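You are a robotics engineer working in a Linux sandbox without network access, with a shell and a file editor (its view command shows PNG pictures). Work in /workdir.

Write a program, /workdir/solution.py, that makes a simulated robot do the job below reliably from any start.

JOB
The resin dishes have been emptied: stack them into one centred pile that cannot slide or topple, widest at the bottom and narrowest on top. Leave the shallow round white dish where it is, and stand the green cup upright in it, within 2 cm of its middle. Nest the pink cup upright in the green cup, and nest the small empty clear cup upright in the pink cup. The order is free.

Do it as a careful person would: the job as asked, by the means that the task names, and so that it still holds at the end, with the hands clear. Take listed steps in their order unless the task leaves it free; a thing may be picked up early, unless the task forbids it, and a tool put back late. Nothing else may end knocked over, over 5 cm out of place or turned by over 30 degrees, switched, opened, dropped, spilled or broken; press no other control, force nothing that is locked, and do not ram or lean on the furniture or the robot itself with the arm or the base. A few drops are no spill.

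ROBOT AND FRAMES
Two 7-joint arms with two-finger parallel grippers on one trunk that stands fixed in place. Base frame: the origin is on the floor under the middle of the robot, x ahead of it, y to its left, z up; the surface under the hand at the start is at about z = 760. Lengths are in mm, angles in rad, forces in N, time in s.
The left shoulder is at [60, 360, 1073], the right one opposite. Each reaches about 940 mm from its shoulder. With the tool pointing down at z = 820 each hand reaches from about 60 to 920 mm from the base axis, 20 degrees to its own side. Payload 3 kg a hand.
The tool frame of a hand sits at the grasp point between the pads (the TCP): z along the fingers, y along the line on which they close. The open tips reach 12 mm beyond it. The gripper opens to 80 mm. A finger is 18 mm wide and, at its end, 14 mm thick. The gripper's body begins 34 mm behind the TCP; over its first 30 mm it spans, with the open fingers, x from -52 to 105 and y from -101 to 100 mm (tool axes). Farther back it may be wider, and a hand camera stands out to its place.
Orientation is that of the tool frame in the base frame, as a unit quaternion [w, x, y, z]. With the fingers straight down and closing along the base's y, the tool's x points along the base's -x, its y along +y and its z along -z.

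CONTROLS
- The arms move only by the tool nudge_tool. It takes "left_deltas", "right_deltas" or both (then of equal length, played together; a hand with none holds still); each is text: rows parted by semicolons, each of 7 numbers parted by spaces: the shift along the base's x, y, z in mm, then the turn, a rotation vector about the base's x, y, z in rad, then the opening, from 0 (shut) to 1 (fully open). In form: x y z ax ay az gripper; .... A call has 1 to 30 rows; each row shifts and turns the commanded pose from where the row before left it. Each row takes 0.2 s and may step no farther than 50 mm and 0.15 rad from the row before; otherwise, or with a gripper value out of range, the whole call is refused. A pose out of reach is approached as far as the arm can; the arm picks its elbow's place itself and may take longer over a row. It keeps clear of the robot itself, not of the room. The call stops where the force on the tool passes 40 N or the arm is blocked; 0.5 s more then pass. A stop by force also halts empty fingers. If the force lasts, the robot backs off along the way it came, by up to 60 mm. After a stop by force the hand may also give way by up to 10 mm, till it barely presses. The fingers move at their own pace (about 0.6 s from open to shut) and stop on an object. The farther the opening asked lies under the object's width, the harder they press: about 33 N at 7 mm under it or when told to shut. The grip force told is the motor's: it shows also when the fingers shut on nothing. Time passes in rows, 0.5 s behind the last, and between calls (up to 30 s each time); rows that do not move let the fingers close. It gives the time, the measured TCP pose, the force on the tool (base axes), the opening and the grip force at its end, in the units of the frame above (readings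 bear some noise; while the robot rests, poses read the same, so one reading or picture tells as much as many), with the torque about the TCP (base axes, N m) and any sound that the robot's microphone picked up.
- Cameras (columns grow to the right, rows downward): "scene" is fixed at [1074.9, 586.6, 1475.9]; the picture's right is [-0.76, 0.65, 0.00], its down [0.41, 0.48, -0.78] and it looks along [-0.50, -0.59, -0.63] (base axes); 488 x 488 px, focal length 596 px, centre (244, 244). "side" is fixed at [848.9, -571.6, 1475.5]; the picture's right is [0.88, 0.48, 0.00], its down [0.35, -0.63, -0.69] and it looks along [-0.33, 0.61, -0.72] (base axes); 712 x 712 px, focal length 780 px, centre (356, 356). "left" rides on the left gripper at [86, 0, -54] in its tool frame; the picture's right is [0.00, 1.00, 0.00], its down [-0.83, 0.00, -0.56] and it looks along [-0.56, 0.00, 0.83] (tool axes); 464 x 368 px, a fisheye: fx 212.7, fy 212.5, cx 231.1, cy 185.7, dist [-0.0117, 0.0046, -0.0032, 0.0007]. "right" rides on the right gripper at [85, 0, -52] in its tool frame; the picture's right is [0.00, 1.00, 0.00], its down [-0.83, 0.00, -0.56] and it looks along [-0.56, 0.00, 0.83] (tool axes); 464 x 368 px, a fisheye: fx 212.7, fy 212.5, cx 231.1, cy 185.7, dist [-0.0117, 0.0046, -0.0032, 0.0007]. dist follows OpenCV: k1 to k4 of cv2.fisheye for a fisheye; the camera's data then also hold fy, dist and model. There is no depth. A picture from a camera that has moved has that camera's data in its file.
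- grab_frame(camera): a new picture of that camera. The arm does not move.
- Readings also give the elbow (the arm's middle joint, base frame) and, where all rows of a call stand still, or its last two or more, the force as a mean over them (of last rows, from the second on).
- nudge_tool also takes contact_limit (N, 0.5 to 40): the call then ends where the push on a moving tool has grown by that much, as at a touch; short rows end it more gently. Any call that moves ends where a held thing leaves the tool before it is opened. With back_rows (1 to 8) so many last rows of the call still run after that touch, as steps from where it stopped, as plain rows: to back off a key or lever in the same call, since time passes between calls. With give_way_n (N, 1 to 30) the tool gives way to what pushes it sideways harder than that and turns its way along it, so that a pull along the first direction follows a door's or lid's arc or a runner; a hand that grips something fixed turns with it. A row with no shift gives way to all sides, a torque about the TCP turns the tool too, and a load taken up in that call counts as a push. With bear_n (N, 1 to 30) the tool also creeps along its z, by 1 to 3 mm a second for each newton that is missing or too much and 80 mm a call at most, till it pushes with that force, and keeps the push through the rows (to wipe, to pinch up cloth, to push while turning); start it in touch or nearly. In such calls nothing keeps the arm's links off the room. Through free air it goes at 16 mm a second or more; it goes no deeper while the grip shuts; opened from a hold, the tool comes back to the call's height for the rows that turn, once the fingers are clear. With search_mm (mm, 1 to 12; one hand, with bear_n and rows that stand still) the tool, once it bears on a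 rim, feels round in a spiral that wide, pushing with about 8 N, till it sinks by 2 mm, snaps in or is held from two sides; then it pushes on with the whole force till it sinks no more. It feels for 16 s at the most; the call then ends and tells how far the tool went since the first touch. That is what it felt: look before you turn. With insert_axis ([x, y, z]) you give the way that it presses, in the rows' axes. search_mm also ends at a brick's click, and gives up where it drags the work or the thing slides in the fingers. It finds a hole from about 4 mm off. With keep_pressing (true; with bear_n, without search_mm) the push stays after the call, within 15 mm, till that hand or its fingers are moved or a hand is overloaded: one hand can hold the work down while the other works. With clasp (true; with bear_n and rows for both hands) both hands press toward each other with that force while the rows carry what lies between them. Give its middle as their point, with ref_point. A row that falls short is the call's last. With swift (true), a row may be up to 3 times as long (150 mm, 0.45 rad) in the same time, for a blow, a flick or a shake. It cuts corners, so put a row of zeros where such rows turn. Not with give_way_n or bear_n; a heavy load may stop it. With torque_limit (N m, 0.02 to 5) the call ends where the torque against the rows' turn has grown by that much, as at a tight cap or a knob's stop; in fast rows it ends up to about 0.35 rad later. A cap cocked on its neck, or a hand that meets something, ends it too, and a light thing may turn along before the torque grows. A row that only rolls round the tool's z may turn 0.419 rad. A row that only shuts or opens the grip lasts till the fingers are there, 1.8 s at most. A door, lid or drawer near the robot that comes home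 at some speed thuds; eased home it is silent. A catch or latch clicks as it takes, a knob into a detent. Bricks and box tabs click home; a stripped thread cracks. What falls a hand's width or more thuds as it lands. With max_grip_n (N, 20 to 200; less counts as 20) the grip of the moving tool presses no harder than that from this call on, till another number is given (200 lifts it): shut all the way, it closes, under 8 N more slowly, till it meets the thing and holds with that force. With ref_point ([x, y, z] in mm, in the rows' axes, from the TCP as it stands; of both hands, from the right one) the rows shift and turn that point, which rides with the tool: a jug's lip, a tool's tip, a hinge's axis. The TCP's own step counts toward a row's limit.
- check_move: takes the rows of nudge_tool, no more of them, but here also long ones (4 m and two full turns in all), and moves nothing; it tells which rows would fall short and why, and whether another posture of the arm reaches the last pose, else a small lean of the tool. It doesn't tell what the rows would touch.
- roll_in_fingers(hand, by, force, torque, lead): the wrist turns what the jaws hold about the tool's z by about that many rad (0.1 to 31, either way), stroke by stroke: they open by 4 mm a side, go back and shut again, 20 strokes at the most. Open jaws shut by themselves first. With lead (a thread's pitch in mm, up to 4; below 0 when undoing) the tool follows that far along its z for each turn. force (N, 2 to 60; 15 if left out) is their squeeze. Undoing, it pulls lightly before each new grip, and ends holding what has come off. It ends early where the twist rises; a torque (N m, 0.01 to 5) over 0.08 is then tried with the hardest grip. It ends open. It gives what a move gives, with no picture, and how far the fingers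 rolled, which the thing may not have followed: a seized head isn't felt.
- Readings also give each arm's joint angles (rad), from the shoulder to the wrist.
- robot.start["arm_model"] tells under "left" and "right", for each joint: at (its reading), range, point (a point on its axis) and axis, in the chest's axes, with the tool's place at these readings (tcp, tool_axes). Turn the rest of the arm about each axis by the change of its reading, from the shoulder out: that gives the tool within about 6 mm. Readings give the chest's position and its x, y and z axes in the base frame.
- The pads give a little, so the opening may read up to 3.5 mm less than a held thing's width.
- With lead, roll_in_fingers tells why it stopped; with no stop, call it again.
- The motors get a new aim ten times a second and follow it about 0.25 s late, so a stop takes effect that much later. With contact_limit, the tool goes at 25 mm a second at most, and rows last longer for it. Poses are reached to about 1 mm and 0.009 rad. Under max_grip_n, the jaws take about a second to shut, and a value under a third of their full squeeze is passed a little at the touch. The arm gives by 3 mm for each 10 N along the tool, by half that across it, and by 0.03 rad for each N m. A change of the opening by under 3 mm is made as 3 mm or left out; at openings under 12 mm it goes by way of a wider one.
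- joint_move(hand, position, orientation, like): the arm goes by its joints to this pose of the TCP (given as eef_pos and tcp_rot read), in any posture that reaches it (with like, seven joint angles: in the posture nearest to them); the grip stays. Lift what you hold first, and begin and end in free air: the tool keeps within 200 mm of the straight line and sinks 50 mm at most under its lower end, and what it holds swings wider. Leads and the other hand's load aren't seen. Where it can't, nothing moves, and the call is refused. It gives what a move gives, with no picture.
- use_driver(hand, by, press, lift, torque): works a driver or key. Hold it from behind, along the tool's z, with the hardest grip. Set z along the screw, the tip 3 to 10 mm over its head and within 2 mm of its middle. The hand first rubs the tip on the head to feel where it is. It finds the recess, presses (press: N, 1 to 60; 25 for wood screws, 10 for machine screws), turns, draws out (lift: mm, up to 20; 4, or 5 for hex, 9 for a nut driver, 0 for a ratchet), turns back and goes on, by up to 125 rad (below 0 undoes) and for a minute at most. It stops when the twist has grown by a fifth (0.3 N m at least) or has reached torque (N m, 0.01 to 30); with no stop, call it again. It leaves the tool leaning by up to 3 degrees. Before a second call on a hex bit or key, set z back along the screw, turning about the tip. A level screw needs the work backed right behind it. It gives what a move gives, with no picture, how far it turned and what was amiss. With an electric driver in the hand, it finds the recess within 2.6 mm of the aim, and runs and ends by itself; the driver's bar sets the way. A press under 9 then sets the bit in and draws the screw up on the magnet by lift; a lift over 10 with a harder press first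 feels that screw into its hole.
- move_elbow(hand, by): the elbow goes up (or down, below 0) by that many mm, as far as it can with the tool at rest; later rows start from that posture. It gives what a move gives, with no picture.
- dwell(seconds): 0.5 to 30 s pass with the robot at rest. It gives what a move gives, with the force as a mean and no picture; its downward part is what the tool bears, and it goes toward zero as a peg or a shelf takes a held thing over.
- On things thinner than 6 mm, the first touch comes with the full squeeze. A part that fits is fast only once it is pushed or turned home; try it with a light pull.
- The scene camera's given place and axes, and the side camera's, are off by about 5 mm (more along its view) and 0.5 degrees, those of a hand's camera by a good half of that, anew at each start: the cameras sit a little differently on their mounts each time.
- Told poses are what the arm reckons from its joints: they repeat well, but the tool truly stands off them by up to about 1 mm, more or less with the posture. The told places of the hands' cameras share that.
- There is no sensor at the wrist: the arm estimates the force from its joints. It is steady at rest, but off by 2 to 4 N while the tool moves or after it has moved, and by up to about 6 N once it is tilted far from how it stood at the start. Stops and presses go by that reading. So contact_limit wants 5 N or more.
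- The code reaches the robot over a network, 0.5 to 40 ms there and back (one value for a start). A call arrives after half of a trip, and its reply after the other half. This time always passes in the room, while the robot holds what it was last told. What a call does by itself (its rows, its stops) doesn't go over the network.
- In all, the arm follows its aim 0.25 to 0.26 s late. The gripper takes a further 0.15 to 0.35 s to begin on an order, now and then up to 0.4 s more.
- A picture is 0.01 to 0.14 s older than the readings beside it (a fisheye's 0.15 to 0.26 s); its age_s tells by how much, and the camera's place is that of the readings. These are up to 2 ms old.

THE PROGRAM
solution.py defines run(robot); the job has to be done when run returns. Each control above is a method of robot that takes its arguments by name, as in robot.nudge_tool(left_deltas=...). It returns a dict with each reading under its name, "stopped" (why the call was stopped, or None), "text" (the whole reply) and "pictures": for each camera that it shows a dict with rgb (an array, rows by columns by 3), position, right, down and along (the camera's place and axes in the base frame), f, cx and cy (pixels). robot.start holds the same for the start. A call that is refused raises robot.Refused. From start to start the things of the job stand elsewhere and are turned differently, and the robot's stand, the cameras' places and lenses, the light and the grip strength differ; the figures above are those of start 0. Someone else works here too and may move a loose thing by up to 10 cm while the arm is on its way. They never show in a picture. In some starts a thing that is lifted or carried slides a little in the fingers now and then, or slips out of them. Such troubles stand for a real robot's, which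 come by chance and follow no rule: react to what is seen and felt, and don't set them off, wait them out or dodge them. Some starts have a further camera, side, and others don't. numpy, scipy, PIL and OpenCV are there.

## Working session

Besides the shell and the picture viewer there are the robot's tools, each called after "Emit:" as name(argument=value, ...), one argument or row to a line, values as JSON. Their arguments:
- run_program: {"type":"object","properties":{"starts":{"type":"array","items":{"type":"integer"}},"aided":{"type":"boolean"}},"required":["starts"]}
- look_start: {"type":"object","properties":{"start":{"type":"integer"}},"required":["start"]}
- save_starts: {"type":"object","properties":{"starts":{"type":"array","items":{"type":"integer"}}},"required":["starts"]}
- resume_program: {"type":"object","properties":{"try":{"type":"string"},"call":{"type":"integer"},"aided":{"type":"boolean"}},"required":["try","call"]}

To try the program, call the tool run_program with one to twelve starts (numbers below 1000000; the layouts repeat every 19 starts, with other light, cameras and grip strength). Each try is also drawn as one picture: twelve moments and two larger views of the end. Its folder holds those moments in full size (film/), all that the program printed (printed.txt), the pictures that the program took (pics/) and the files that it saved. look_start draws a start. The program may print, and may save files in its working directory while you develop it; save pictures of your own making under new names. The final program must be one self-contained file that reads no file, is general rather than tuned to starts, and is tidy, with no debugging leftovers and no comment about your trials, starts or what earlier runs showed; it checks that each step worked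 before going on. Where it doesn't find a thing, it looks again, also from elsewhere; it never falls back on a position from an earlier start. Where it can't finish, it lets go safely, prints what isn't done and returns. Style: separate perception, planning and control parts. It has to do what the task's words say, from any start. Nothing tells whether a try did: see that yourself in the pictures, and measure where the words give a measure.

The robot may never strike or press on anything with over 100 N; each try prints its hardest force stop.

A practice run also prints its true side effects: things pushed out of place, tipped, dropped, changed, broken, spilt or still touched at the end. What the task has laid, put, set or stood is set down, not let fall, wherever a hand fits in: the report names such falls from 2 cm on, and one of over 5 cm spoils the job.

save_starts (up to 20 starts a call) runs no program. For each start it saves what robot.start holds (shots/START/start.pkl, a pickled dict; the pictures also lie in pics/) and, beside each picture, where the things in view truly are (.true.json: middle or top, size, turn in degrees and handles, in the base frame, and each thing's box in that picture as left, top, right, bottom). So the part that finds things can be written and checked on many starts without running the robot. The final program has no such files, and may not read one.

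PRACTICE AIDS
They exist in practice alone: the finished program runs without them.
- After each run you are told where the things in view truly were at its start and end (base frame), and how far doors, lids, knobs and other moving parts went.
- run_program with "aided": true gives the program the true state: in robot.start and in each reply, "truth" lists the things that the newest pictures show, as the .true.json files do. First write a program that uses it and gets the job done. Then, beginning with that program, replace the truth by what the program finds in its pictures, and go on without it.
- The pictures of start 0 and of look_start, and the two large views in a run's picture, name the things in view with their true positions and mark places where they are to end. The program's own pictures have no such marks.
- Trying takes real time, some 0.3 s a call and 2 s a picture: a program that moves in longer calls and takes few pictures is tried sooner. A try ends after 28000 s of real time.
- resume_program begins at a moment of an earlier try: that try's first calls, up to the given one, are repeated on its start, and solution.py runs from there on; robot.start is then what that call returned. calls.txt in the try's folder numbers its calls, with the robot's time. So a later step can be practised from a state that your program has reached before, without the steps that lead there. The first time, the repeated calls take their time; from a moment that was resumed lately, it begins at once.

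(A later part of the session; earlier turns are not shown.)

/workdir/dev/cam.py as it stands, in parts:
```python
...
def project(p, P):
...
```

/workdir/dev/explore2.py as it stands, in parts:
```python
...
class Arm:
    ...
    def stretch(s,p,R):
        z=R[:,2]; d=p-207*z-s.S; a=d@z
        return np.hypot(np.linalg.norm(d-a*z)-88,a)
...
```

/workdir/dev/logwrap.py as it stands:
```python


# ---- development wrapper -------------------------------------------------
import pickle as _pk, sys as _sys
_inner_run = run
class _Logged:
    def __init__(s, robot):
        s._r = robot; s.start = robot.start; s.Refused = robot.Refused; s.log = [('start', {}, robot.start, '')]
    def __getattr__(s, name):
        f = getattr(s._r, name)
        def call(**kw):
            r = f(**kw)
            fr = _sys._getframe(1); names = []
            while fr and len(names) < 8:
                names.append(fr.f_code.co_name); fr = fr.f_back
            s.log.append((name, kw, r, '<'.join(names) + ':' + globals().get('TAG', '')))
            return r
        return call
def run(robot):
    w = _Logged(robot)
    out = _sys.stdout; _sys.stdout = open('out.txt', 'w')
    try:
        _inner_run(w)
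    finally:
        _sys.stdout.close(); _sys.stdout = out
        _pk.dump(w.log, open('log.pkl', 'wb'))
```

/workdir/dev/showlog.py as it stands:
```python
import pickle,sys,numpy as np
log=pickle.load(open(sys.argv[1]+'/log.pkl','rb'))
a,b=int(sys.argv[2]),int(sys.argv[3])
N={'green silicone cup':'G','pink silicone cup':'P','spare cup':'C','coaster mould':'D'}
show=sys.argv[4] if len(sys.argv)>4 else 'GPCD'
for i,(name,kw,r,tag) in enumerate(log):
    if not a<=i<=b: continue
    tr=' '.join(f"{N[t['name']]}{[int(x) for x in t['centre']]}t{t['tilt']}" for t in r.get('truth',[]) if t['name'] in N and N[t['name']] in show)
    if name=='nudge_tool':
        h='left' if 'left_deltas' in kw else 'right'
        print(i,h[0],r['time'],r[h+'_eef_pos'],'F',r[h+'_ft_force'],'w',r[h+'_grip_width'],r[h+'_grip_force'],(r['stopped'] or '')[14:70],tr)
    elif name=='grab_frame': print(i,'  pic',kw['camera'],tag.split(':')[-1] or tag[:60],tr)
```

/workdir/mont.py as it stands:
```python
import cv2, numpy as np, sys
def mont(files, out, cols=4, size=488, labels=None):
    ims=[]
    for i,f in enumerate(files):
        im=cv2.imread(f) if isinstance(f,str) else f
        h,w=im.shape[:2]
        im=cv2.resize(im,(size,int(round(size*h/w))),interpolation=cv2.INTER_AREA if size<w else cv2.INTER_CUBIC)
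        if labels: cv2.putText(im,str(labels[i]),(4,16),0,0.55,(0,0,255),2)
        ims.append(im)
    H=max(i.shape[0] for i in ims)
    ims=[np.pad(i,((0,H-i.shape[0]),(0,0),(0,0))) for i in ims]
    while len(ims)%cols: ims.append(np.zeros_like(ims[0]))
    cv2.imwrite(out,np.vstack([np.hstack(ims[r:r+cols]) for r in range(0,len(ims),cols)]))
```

```bash
cd /workdir; python3 dev/showlog.py runs/006_start2 33 40 P| grep -v pic; echo; python3 dev/showlog.py runs/006_start13 29 38 P; echo; python3 dev/showlog.py runs/006_start12 13 18 G| grep -v pic;echo; python3 dev/showlog.py runs/006_start7 57 68 C;  python3 -c "
from mont import mont
import pickle
ims=[]
log=pickle.load(open('runs/006_start13/log.pkl','rb'))
ims+=[r['pictures'][kw['camera']]['rgb'][...,::-1].copy() for n,kw,r,t in log if n=='grab_frame' and t.split(':')[-1] in ('pink silicone cup|at','pink silicone cup|shut')]
log=pickle.load(open('runs/006_start7/log.pkl','rb'))
ims+=[r['pictures'][kw['camera']]['rgb'][...,::-1].copy() for n,kw,r,t in log[60:] if n=='grab_frame'][1:]
mont(ims,'v/a.png',3,464)
"
```

```text
34 r 33.8 [692.1, -22.1, 808.7] F [-1.2, -0.1, 3.3] w 61.4 10.5  P[692, -22, 788]t0
36 r 36.0 [692.2, -23.4, 887.3] F [-0.3, -0.5, -0.1] w 59.8 8.6  P[692, -24, 865]t0
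38 r 37.1 [680.3, -126.5, 887.3] F [0.3, 0.8, 0.0] w 61.0 6.4  4 (right hand): the held thing left the tool; the comma P[680, -127, 864]t1
40 r 40.1 [605.5, -324.2, 882.2] F [-0.2, 0.6, -0.8] w 60.5 7.5  P[605, -324, 859]t0

29 r 28.5 [479.0, -479.8, 1019.6] F [-0.2, -1.3, -0.9] w 79.8 0.1  P[760, 158, 788]t0
30 l 31.7 [806.9, 173.8, 909.4] F [1.3, 0.5, 1.1] w 80.1 0.1  P[760, 158, 788]t0
31   pic left pink silicone cup|look P[760, 158, 788]t0
32 l 33.0 [760.0, 158.2, 845.9] F [0.6, 0.4, 1.1] w 80.1 0.0  P[760, 158, 788]t0
33   pic left pink silicone cup|hover P[760, 158, 788]t0
34 l 34.6 [760.4, 158.1, 808.2] F [1.9, -2.0, 1.4] w 80.1 0.0  P[760, 158, 788]t0
35   pic left pink silicone cup|at P[760, 158, 788]t0
36 l 36.3 [760.5, 157.4, 809.2] F [2.1, -2.7, 3.5] w 60.9 8.8  P[759, 159, 789]t3
37   pic left pink silicone cup|shut P[759, 159, 789]t3
38 l 37.9 [759.6, 158.0, 886.9] F [1.3, -0.2, 0.1] w 60.6 7.8  P[758, 159, 867]t3

13 r 11.6 [614.9, -313.7, 806.5] F [-0.3, 1.3, 1.6] w 64.6 10.3  G[614, -314, 788]t0
15 r 12.8 [615.1, -313.9, 870.4] F [0.5, -0.2, -1.9] w 54.1 16.3  5 (right hand): the held thing left the tool; the comma G[615, -314, 851]t1
17 r 15.6 [648.7, -20.5, 887.5] F [-1.7, -0.8, 1.0] w 59.2 0.1  G[615, -314, 788]t0

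57 r 56.9 [592.7, 149.8, 922.6] F [-0.6, 0.2, 0.0] w 64.8 16.5  C[592, 150, 894]t0
58   pic right spare cup|lift C[592, 150, 894]t0
59 r 58.9 [614.5, -57.9, 923.0] F [-0.3, 0.2, 0.8] w 57.4 0.0  8 (right hand): the held thing left the tool; the comma C[533, 8, 791]t84
60   pic right spare cup|aim C[533, 10, 791]t84
62   pic right spare cup|lost C[536, 42, 791]t83
63 r 62.9 [614.5, -58.1, 952.8] F [-0.9, -0.3, 0.5] w 80.0 0.1  C[536, 42, 791]t83
64   pic scene toppled C[536, 42, 791]t83
65 r 64.6 [535.6, 42.3, 1020.4] F [-0.3, -0.8, -0.3] w 80.0 0.2  C[536, 42, 791]t83
66   pic right spare cup|toppled C[536, 42, 791]t83
67 r 66.2 [536.0, 41.7, 899.5] F [-0.4, -0.3, 0.8] w 80.0 0.0  C[536, 42, 791]t83
68   pic right spare cup|toppled C[536, 42, 791]t83
```

View /workdir/v/a.png

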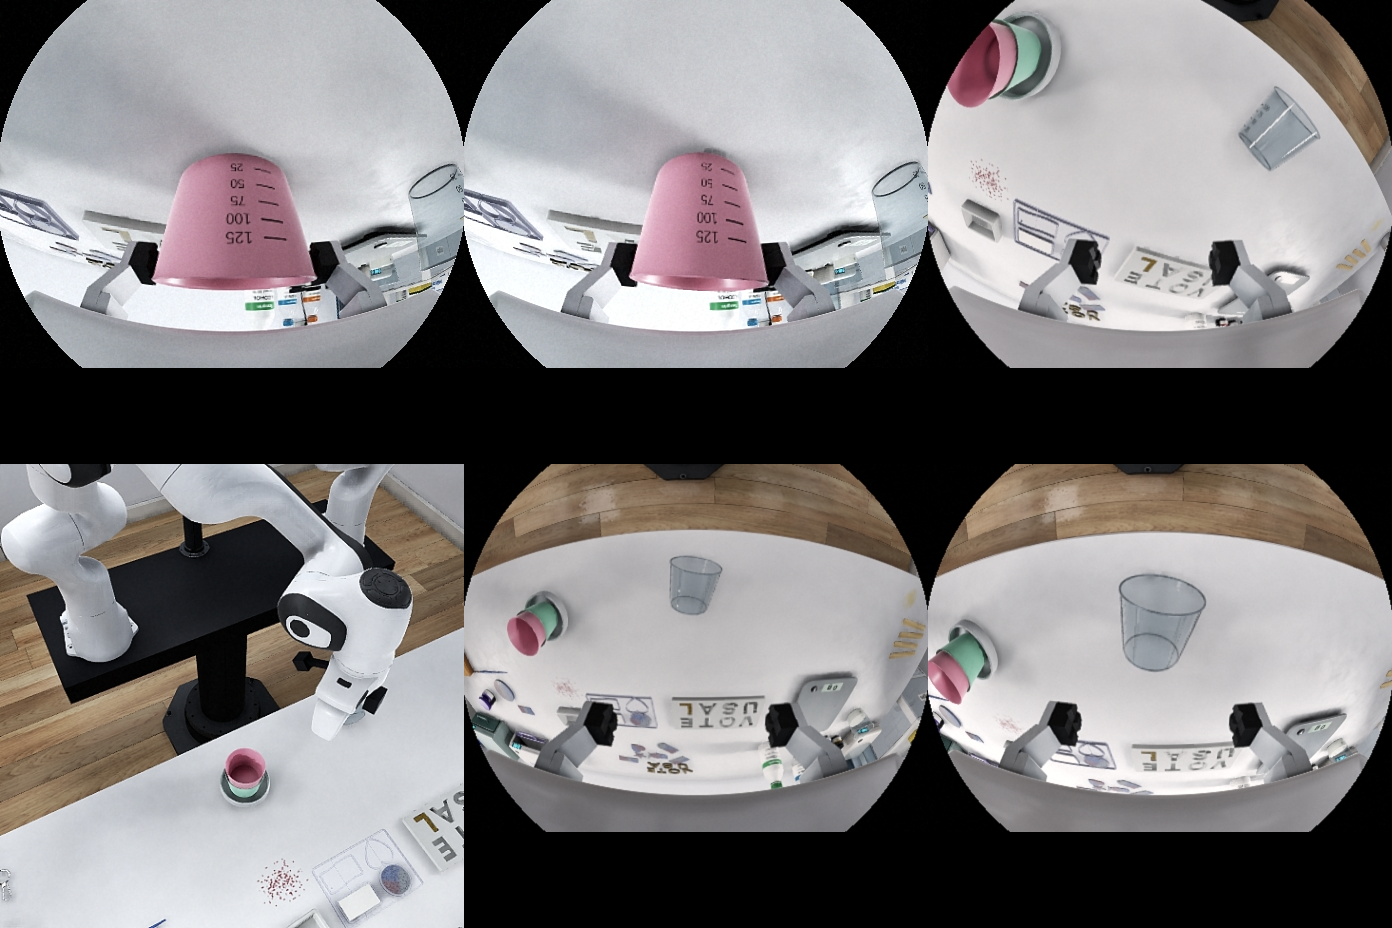

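```bash
cd /workdir
python3 -c "
from mont import mont
import pickle,cv2
ims=[]
for s in (2,5,6,7,10,12,13,17):
  log=pickle.load(open(f'runs/006_start{s}/log.pkl','rb'))
  for n,kw,r,t in log:
    if n=='grab_frame' and t.endswith('survey'):
        ims.append(r['pictures'][kw['camera']]['rgb'][215:335,90:380,::-1].copy())
mont(ims[:12],'v/a.png',2,800)
"
```

```text
(no output)
```

View /workdir/v/a.png

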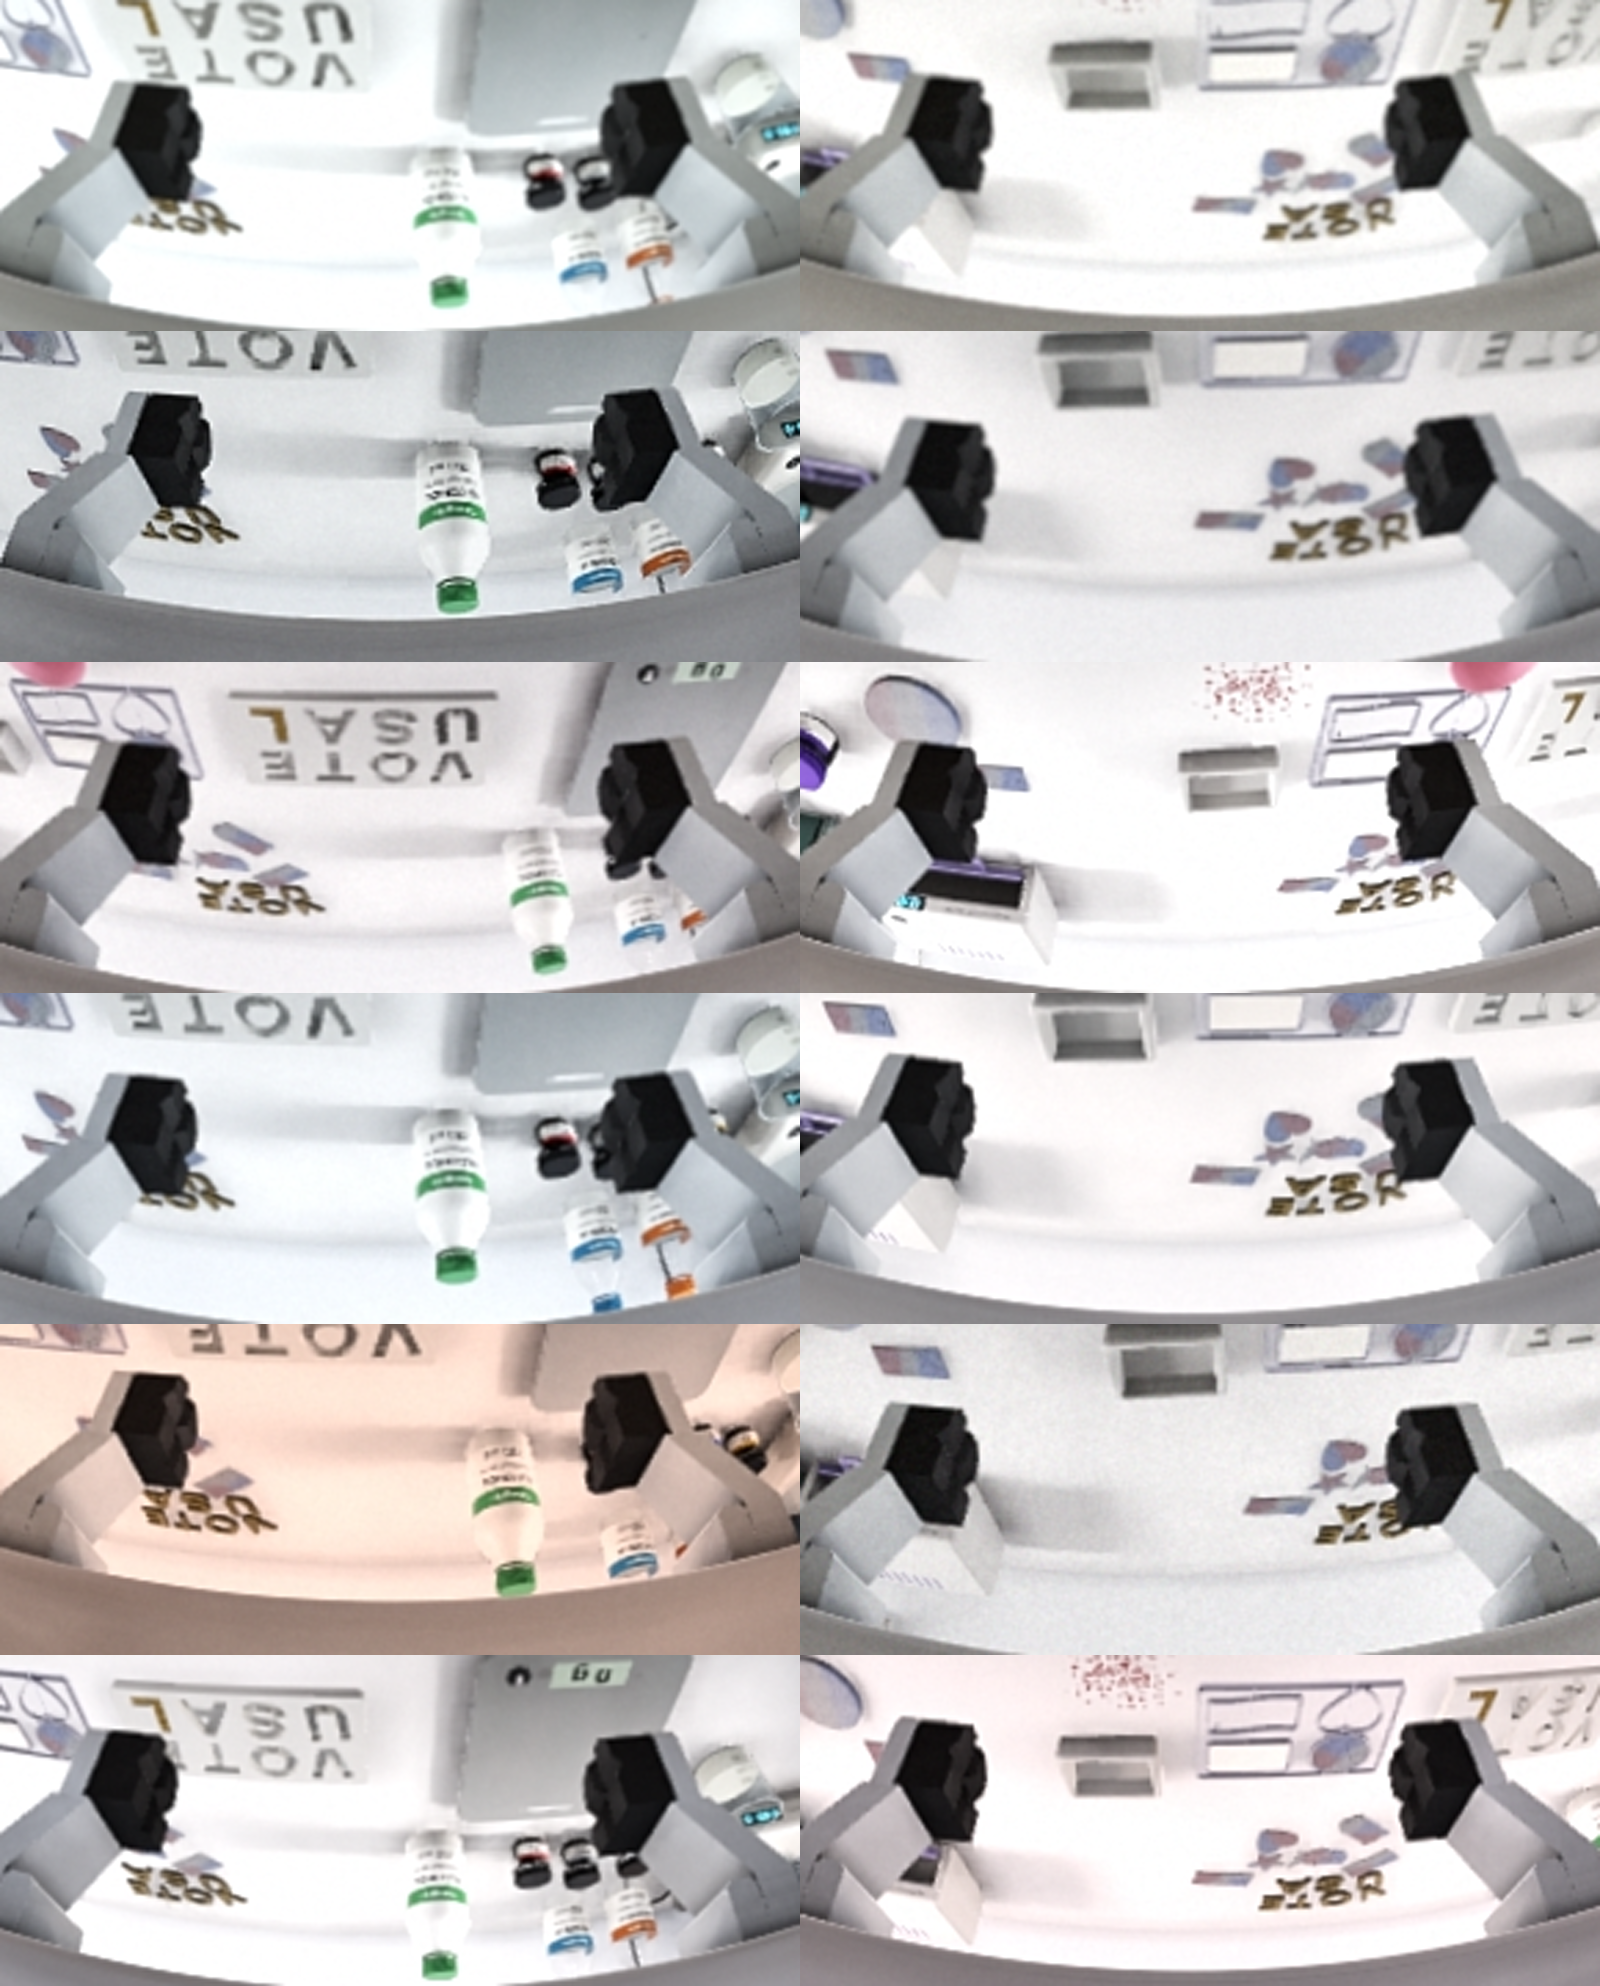

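```bash
cd /workdir; cat > dev/data.py <<'E'
import pickle, glob, numpy as np
from scipy.spatial.transform import Rotation as Rot
NAMES={'green silicone cup':'green','pink silicone cup':'pink','spare cup':'clear','coaster mould':'dish'}
def frames(run):
    """yield dict per hand picture"""
    log=pickle.load(open(run+'/log.pkl','rb')); last=None; out=[]
    for i,(name,kw,r,tag) in enumerate(log):
        if 'left_eef_pos' in r: last=r
        for cam,p in (r.get('pictures') or {}).items():
            if cam not in ('left','right'): continue
            w,x,y,z=last[cam+'_tcp_rot']
            out.append(dict(i=i,hand=cam,pic=p,pos=np.array(last[cam+'_eef_pos']),R=Rot.from_quat([x,y,z,w]).as_matrix(),width=last[cam+'_grip_width'],force=last[cam+'_grip_force'],
                tag=tag.split(':')[-1],stack=tag.split(':')[0],truth={NAMES[t['name']]:t for t in r.get('truth',[]) if t['name'] in NAMES},run=run))
    return out
E
cat > dev/padtest.py <<'E'
import sys; sys.path.insert(0,'dev')
from data import *; from cam import project; import cv2
def pads(fr):
    st=np.array([f['pic']['rgb'].astype(np.float32).mean(2) for f in fr])
    st/=np.percentile(st,75,axis=(1,2))[:,None,None]
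    im=st.max(0); f=fr[0]; out=[]
    n,lab,stats,cen=cv2.connectedComponentsWithStats(cv2.morphologyEx((im<0.35).astype(np.uint8),cv2.MORPH_OPEN,np.ones((3,3))))
    for s in (-1,1):
        uv=project(f['pic'],f['pos']+f['R']@[2,s*44,2])
        ok=np.where(stats[:,4]>300)[0]; ok=ok[ok>0]
        k=ok[np.argmin(np.linalg.norm(cen[ok]-uv,axis=1))]
        out.append((cen[k],stats[k,4]))
    return out
def ray(p,uv):
    x=(uv[0]-p['cx'])/p['f']; y=(uv[1]-p['cy'])/p['fy']; td=np.hypot(x,y); t=td; k=p['dist']
    for _ in range(5): t=td/(1+k[0]*t**2+k[1]*t**4+k[2]*t**6+k[3]*t**8)
    return np.sin(t)*(x*p['right']+y*p['down'])/td+np.cos(t)*p['along']
if __name__=='__main__':
  allp=[]
  for run in sorted(glob.glob('runs/006_*')):
    F=frames(run)
    for h in ('left','right'):
        fr=[f for f in F if f['hand']==h and f['width']>79 and f['tag'].split('|')[-1] in ('','survey','look','after','final')]
        f=fr[0]; res=[]
        for sub in (fr[:2],fr):
            P=pads(sub); C=f['R'].T@(f['pic']['position']-f['pos']); d=[f['R'].T@ray(f['pic'],c) for c,a in P]
            # points with |y| separation 88
            A=np.stack([d[1],-d[0]],1); lam=np.linalg.lstsq(A,[0,88,0],rcond=None)[0]
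            mid=C+(lam[0]*d[1]+lam[1]*d[0])/2; res.append(mid)
        allp.append(mid)
        print(run[-7:],h,len(fr),np.round(C,1),np.round(res[0],1),np.round(res[1],1),[int(a) for c,a in P],np.round(A@lam-[0,88,0],1))
  print(np.mean(allp,0),np.std(allp,0))
E
python3 dev/padtest.py
```

```text
start10 left 7 [ 85.7  -0.9 -53.9] [ 0.1 -0.9  9.9] [ 0.8 -0.8 10.4] [749, 851] [-1.2 -0.  -1.6]
start10 right 4 [ 86.   -0.9 -54.9] [ 1.7 -2.8 -0.1] [ 2.  -3.  -0.4] [929, 1025] [ 0.  -0.   0.1]
start11 left 5 [ 85.2   0.  -53.8] [-2.1 -1.1  7.3] [-1.7 -1.1  7.6] [853, 944] [-0.3 -0.  -0.4]
start11 right 6 [ 85.4   0.  -54.9] [ 1.8 -0.  -0.8] [ 1.8 -0.2 -0.9] [998, 1077] [ 0.3 -0.   0.4]
start12 left 7 [ 86.2  -1.1 -54.2] [ 2.1 -3.1  1.2] [ 2.8 -3.   1.2] [938, 959] [-0.6 -0.  -0.9]
start12 right 5 [ 86.7  -0.7 -54.4] [ 3.2 -1.1  3.1] [ 3.3 -1.2  3.1] [975, 1017] [ 0.1 -0.   0.1]
start13 left 7 [ 85.8   1.5 -53.7] [0.3 2.6 3.7] [0.8 2.5 3.2] [912, 935] [ 0. -0.  0.]
start13 right 4 [ 85.7   0.8 -54.8] [ 2.4 -1.4 -1.9] [ 2.3 -1.5 -1.8] [1044, 1061] [ 0.3 -0.   0.4]
start16 left 7 [ 86.9   0.4 -53.8] [ 2.  -2.9 -0.2] [ 2.5 -2.9 -0. ] [919, 960] [-0.4 -0.  -0.7]
start16 right 4 [ 86.4   0.5 -54.9] [ 5.4 -4.  -1.1] [ 5.8 -4.2 -1.4] [1018, 1127] [ 0.3 -0.   0.5]
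start17 left 5 [ 87.    0.7 -53.9] [ 4.4  3.2 -3. ] [ 4.6  3.3 -3. ] [1097, 1134] [ 0.1 -0.   0.2]
start17 right 6 [ 86.4   0.8 -54.7] [ 2.7  1.7 -0.1] [ 2.8  1.6 -0.1] [974, 1011] [-0.1 -0.  -0.1]
_start2 left 2 [ 86.    1.2 -53.8] [-0.6  3.3  2.7] [-0.6  3.3  2.7] [938, 999] [ 0.1 -0.   0.1]
_start2 right 9 [ 85.8   1.  -54.7] [-1.6  0.6  4.1] [-1.4  0.4  3.9] [778, 867] [ 0.2 -0.   0.3]
_start5 left 7 [ 86.7   1.1 -53.5] [-1.4  3.6  9.5] [-1.   3.7  9.4] [900, 872] [ 0.2 -0.   0.2]
_start5 right 4 [ 86.5   0.8 -54.5] [ 1.6  2.8 -0.8] [ 2.2  2.8 -0.3] [947, 819] [ 0.9 -0.   1.4]
_start6 left 5 [ 85.    0.4 -54. ] [0.9 1.4 0.9] [1.5 1.4 1.3] [888, 1010] [-0.5 -0.  -0.8]
_start6 right 6 [ 85.4   0.1 -54.6] [-0.6 -0.6  1.6] [-0.2 -0.8  1.4] [921, 1006] [ 0.2 -0.   0.4]
_start7 left 2 [ 86.6   1.  -53.6] [1.5 3.  1.8] [1.5 3.  1.8] [990, 1020] [-0. -0. -0.]
_start7 right 7 [ 86.2   1.  -54.9] [ 3.8 -1.3  2. ] [ 4.5 -1.4  3.3] [891, 800] [ 0.4 -0.   0.5]
_start8 left 5 [ 87.   -0.5 -53.7] [ 9.2 -2.4 -3.5] [ 9.6 -2.2 -3.9] [1236, 1142] [-0. -0. -0.]
_start8 right 6 [ 87.2   0.1 -55. ] [ 6.6 -0.7 -2.9] [ 7.5 -0.8 -2.7] [975, 852] [ 1.  -0.   1.5]
_start9 left 4 [ 85.    0.6 -53.9] [ 0.7 -0.6  5.1] [ 1.  -0.4  4.8] [975, 911] [ 0.2 -0.   0.2]
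_start9 right 9 [ 85.2   0.2 -55. ] [ 0.6 -1.2  5.2] [ 1.3 -1.3  5.4] [885, 865] [ 0.7 -0.   1. ]
[ 2.22958346 -0.12271237  1.87142293] [2.64443426 2.2576534  3.65559243]
```

```bash
cd /workdir; cat > dev/p1.py <<'E'
import itertools
from dataclasses import dataclass, replace

import cv2
import numpy as np
from scipy.spatial.transform import Rotation

TABLE_Z = 760.0
UP = np.array([0.0, 0.0, 1.0])


@dataclass(frozen=True)
class Shape:
    name: str
    foot_radius: float
    rim_radius: float
    height: float
    hue: float | None = None
    clear: bool = False

    def radius(self, h):
        return self.foot_radius + (self.rim_radius - self.foot_radius) * h / self.height


DISH = Shape("white dish", 50.0, 50.0, 17.0)
GREEN = Shape("green cup", 29.0, 37.0, 55.0, hue=np.radians(150))
PINK = Shape("pink cup", 29.0, 37.0, 55.0, hue=np.radians(-20))
CLEAR = Shape("clear cup", 26.0, 34.0, 65.0, clear=True)
SH = dict(dish=DISH, green=GREEN, pink=PINK, clear=CLEAR)
PAD = np.array([2.2, 44.0, 1.9])
P = dict(cw=1.5, sig=0.8, ridge=1.0, norm=3.0, floor=4.0, eps=0.004, k=1.0)


def blur(image, sigma):
    return cv2.GaussianBlur(image, (0, 0), sigma)


class View:
    def __init__(self, picture, shift=(0, 0, 0), tool=None, width=80):
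        self.picture = picture
        self.eye = np.asarray(picture["position"], float) + shift
        self.axes = np.array([picture["right"], picture["down"], picture["along"]], float)
        rgb = picture["rgb"].astype(np.float32)
        rows, cols = np.indices(rgb.shape[:2])
        self.free = (np.hypot(cols - picture["cx"], rows - picture["cy"]) < picture["cx"] - 6).astype(np.uint8)
        if tool is not None:
            pos, R = tool
            for s in (-1, 1):
                w = width / 2
                for pts in ([(x, s * y, z) for x in (-10, 10) for y in (w - 1, w + 15) for z in (13, -11)],
                            [(x, s * y, z) for x in (-11, 11) for y, z in ((w + 2, -10), (w + 15, -2), (w + 28, -22), (w + 28, -40), (w + 8, -40))]):
                    self.cover(pos + np.array(pts) @ R.T)
            edge = self.project(pos + np.array([(24, y, -33) for y in np.linspace(-110, 110, 23)]) @ R.T)
            h, w = self.free.shape
            cv2.fillPoly(self.free, [np.vstack([edge, [[w, edge[-1, 1]], [w, h], [0, h], [0, edge[0, 1]]]]).round().astype(np.int32)], 0)
        grey = rgb.mean(2)
        inside = self.free > 0
        white = np.median(rgb[inside & (grey >= np.median(grey[inside]))], axis=0)
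        r, g, b = np.moveaxis(rgb / white, 2, 0)
        self.light = (r + g + b) / 3
        self.chroma = np.dstack([r - (g + b) / 2, (g - b) * 0.866]).astype(np.float32)
        self.edges = self._edges()

    def cover(self, points):
        cv2.fillConvexPoly(self.free, cv2.convexHull(self.project(points).round().astype(np.int32)), 0)

    def _edges(self):
        image = blur(np.dstack([self.light, P['cw'] * self.chroma]).astype(np.float32), P['sig'])
        def d(im, dx, dy):
            return cv2.Sobel(im, cv2.CV_32F, dx, dy, ksize=3) / (8 if dx + dy == 1 else 4)
        gx, gy = d(image, 1, 0), d(image, 0, 1)
        xx, xy, yy = (d(image[..., 0], *o) for o in ((2, 0), (1, 1), (0, 2)))
        k = P['ridge']
        jxx = (gx * gx).sum(2) + k * (xx * xx + xy * xy)
        jyy = (gy * gy).sum(2) + k * (yy * yy + xy * xy)
        jxy = (gx * gy).sum(2) + k * xy * (xx + yy)
        energy = jxx + jyy
        scale = P['k'] * blur(energy, P['norm']) + energy + P['floor'] * np.median(energy[self.free > 0]) + P['eps'] ** 2
        return np.dstack([(jxx - jyy) / scale, 2 * jxy / scale]).astype(np.float32)

    def project(self, points):
        x, y, z = np.moveaxis((points - self.eye) @ self.axes.T, -1, 0)
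        p = self.picture
        r = np.hypot(x, y) + 1e-9
        t = np.arctan2(r, z)
        k1, k2, k3, k4 = p["dist"]
        t2 = t * t
        t = t * (1 + t2 * (k1 + t2 * (k2 + t2 * (k3 + t2 * k4)))) / r
        return np.stack([p["f"] * t * x + p["cx"], p["fy"] * t * y + p["cy"]], -1)

    def sample(self, image, uv):
        return cv2.remap(image, uv.astype(np.float32), None, cv2.INTER_LINEAR)

    def paint(self, shape):
        c = self.chroma / (self.light[..., None] + 0.15)
        if shape.hue is None:
            return np.clip(2 - np.linalg.norm(c, axis=2) / 0.08, 0, 1).astype(np.float32)
        along = c @ [np.cos(shape.hue), np.sin(shape.hue)]
        across = c @ [-np.sin(shape.hue), np.cos(shape.hue)]
        return np.clip((along - 1.5 * np.abs(across) - 0.02) / 0.06, 0, 1).astype(np.float32)


def ring(radius, h, n=36):
    a = np.linspace(0, 2 * np.pi, n + 1)
    return np.stack([radius * np.cos(a), radius * np.sin(a), np.full(n + 1, float(h))], -1)


def outline(shape, eye, sunk=0.0):
    """eye [N,3] in the shape's frame -> list of (points [N,M+1,3], seen [N,M])"""
    n = len(eye)
    slope = (shape.rim_radius - shape.foot_radius) / shape.height
    level = shape.foot_radius + slope * eye[:, 2]
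    def circle(radius, h):
        return np.broadcast_to(ring(radius, h), (n, 37, 3))
    spokes = ring(1, 0, 72)[1::2, :2]
    facing = eye[:, :2] @ spokes.T > level[:, None]
    everywhere = np.ones_like(facing)
    if shape is DISH:
        ri, hf = P.get('ri', 46), P.get('hf', 4)
        floor = circle(ri, hf)
        up = ((shape.height - hf) / (eye[:, 2] - hf))[:, None, None]
        through = np.linalg.norm(spokes * ri * (1 - up) + eye[:, None, :2] * up, axis=2) < ri
        parts = dict(inner=(circle(ri, shape.height), everywhere), floor=(floor, through), outer=(circle(50, shape.height), everywhere), foot=(circle(50, 0), facing),
                     lip=(circle(ri, shape.height), ~through), back=(circle(50, shape.height), ~facing))
        return [parts[k] for k in P.get('dish', ('lip', 'floor'))]
    parts = [(circle(shape.rim_radius, shape.height), facing | (eye[:, 2:] > shape.height) | shape.clear)]
    if not sunk:
        parts.append((circle(shape.foot_radius, 0), facing | (eye[:, 2:] < 0) | shape.clear))
    ratio = level / (np.hypot(eye[:, 0], eye[:, 1]) + 1e-9)
    h = np.linspace(sunk, shape.height, 7)
    for side in (-1, 1):
        a = np.arctan2(eye[:, 1], eye[:, 0]) + side * np.arccos(np.clip(ratio, -1, 1))
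        line = np.stack([np.outer(np.cos(a), shape.radius(h)), np.outer(np.sin(a), shape.radius(h)), np.tile(h, (n, 1))], -1)
        parts.append((line, np.tile(np.abs(ratio[:, None]) < 1, 6)))
    return parts


def match(views, shape, feet, frames, sunk=0.0, edges=None):
    """feet [N,3], frames [N,3,3] -> (edge score, paint, seen share)"""
    n = len(feet)
    agree, seen_px, all_px, paint, probes = np.zeros((5, n))
    inverse = np.linalg.inv(frames)
    for view in views:
        eye = np.einsum("nij,nj->ni", inverse, view.eye - feet)
        maps = np.dstack([view.edges, view.free.astype(np.float32)])
        for points, seen in outline(shape, eye, sunk):
            uv = view.project(feet[:, None] + points @ frames.transpose(0, 2, 1))
            du, dv = np.moveaxis(np.diff(uv, axis=1), 2, 0)
            length = np.hypot(du, dv) + 1e-9
            a, b, free = np.moveaxis(view.sample(maps, (uv[:, 1:] + uv[:, :-1]) / 2), 2, 0)
            agree += (seen * free * (a * (dv * dv - du * du) - 2 * b * du * dv) / length).sum(1)
            seen_px += (seen * free * length).sum(1)
            all_px += (seen * length).sum(1)
        points = np.vstack([ring(0.8 * shape.radius(h), h, 8)[:-1] for h in (shape.height, (shape.height + sunk) / 2)])
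        uv = view.project(feet[:, None] + points @ frames.transpose(0, 2, 1))
        value, free = np.moveaxis(view.sample(np.dstack([view.paint(shape), view.free.astype(np.float32)]), uv), 2, 0)
        paint += (value * free).sum(1)
        probes += free.sum(1)
    return agree / np.maximum(seen_px, 0.4 * all_px), paint / (probes + 1e-6), seen_px / all_px


def climb(score, start, steps, rounds=9):
    grid = np.array(list(itertools.product((-2, -1, 0, 1, 2) if len(start) < 4 else (-1, 0, 1), repeat=len(start))), float)
    best, steps = np.array(start, float), np.array(steps, float)
    for _ in range(rounds):
        trial = best + grid * steps
        values = score(trial)
        best = trial[np.argmax(values)]
        steps = steps * 0.65
    return best, values.max()


def fit_upright(views, shape, xy, z, sunk=0.0, reach=8):
    def score(q):
        return match(views, shape, np.c_[q, np.full(len(q), z)], np.tile(np.eye(3), (len(q), 1, 1)), sunk)[0]
    g = np.arange(-reach, reach + 0.1, 1.0)
    q = np.array(list(itertools.product(g, g))) + xy
    return climb(score, q[np.argmax(score(q))], (0.5, 0.5), 5)
E
cat > dev/ev1.py <<'E'
import sys; sys.path.insert(0,'dev')
from data import *; from p1 import *; import p1, padtest
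def pad_shift(fr, PADv=None):
    f=fr[0]; Pp=padtest.pads(fr); C=f['R'].T@(f['pic']['position']-f['pos']); d=[f['R'].T@padtest.ray(f['pic'],c) for c,a in Pp]
    A=np.stack([d[1],-d[0]],1); lam=np.linalg.lstsq(A,[0,2*PAD[1],0],rcond=None)[0]
    return np.array([PAD[0],0,PAD[2]])-(C+(lam[0]*d[1]+lam[1]*d[0])/2)
def load(pattern):
    out=[]
    for run in sorted(glob.glob(pattern)):
        F=frames(run)
        for h in ('left','right'):
            fr=[f for f in F if f['hand']==h and f['width']>79 and f['tag'].split('|')[-1] in ('','survey','look','after','final')]
            s=pad_shift(fr)
            for f in F:
                if f['hand']==h: f['shift']=s; out.append(f)
    return out
def view(f): return View(f['pic'],f['R']@f['shift'],(f['pos'],f['R']),f['width'])
def draw(v,shape,foot,frame,sunk=0,im=None,k=2,col=(255,0,0)):
    if im is None:
        im=v.picture['rgb'][...,::-1].copy(); im[v.free==0]=im[v.free==0]*0.6+np.array([0,0,70]); im=cv2.resize(im,None,fx=k,fy=k,interpolation=cv2.INTER_CUBIC)
    eye=(np.linalg.inv(frame)@(v.eye-foot))[None]
    for pts,seen in outline(shape,eye,sunk):
        uv=v.project(foot+pts[0]@frame.T); mid=(uv[1:]+uv[:-1])/2
        for q in mid[seen[0]]: cv2.circle(im,tuple(((q+0.5)*k-0.5).round().astype(int).tolist()),1,col,-1)
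    return im
if __name__=='__main__':
    F=load('runs/006_*'); rows=[]; ims=[]
    for f in F:
        tag=f['tag'].split('|'); 
        if tag[-1] in ('look','hover'): n=NAMES[tag[0]]
        elif f['tag']=='green silicone cup|aim': n='dish'
        else: continue
        t=f['truth'].get(n)
        if not t or t['tilt']>1: continue
        v=view(f); xy,s=fit_upright([v],SH[n],np.array(t['centre'][:2]),760)
        e=xy-t['centre'][:2]; et=f['R'].T@np.r_[e,0]
        rows.append((n,tag[-1],et[0],et[1],s))
        if len(ims)<12 and len(rows)%7==1: ims.append(draw(v,SH[n],np.r_[xy,760],np.eye(3)))
    for key in sorted({r[:2] for r in rows}):
        a=np.array([r[2:] for r in rows if r[:2]==key]); print(key,len(a),'mean',a.mean(0).round(2),'sd',a.std(0).round(2),'maxabs',np.abs(a).max(0).round(1),'min s',a[:,2].min().round(2))
    from mont import mont; mont(ims,'v/a.png',4,464)
E
PYTHONPATH=. python3 dev/ev1.py
```

```text
Traceback (most recent call last):
  File "/workdir/dev/ev1.py", line 2, in <module>
    from data import *; from p1 import *; import p1, padtest
                        ^^^^^^^^^^^^^^^^
  File "/workdir/dev/p1.py", line 4, in <module>
    import cv2
ModuleNotFoundError: No module named 'cv2'
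```

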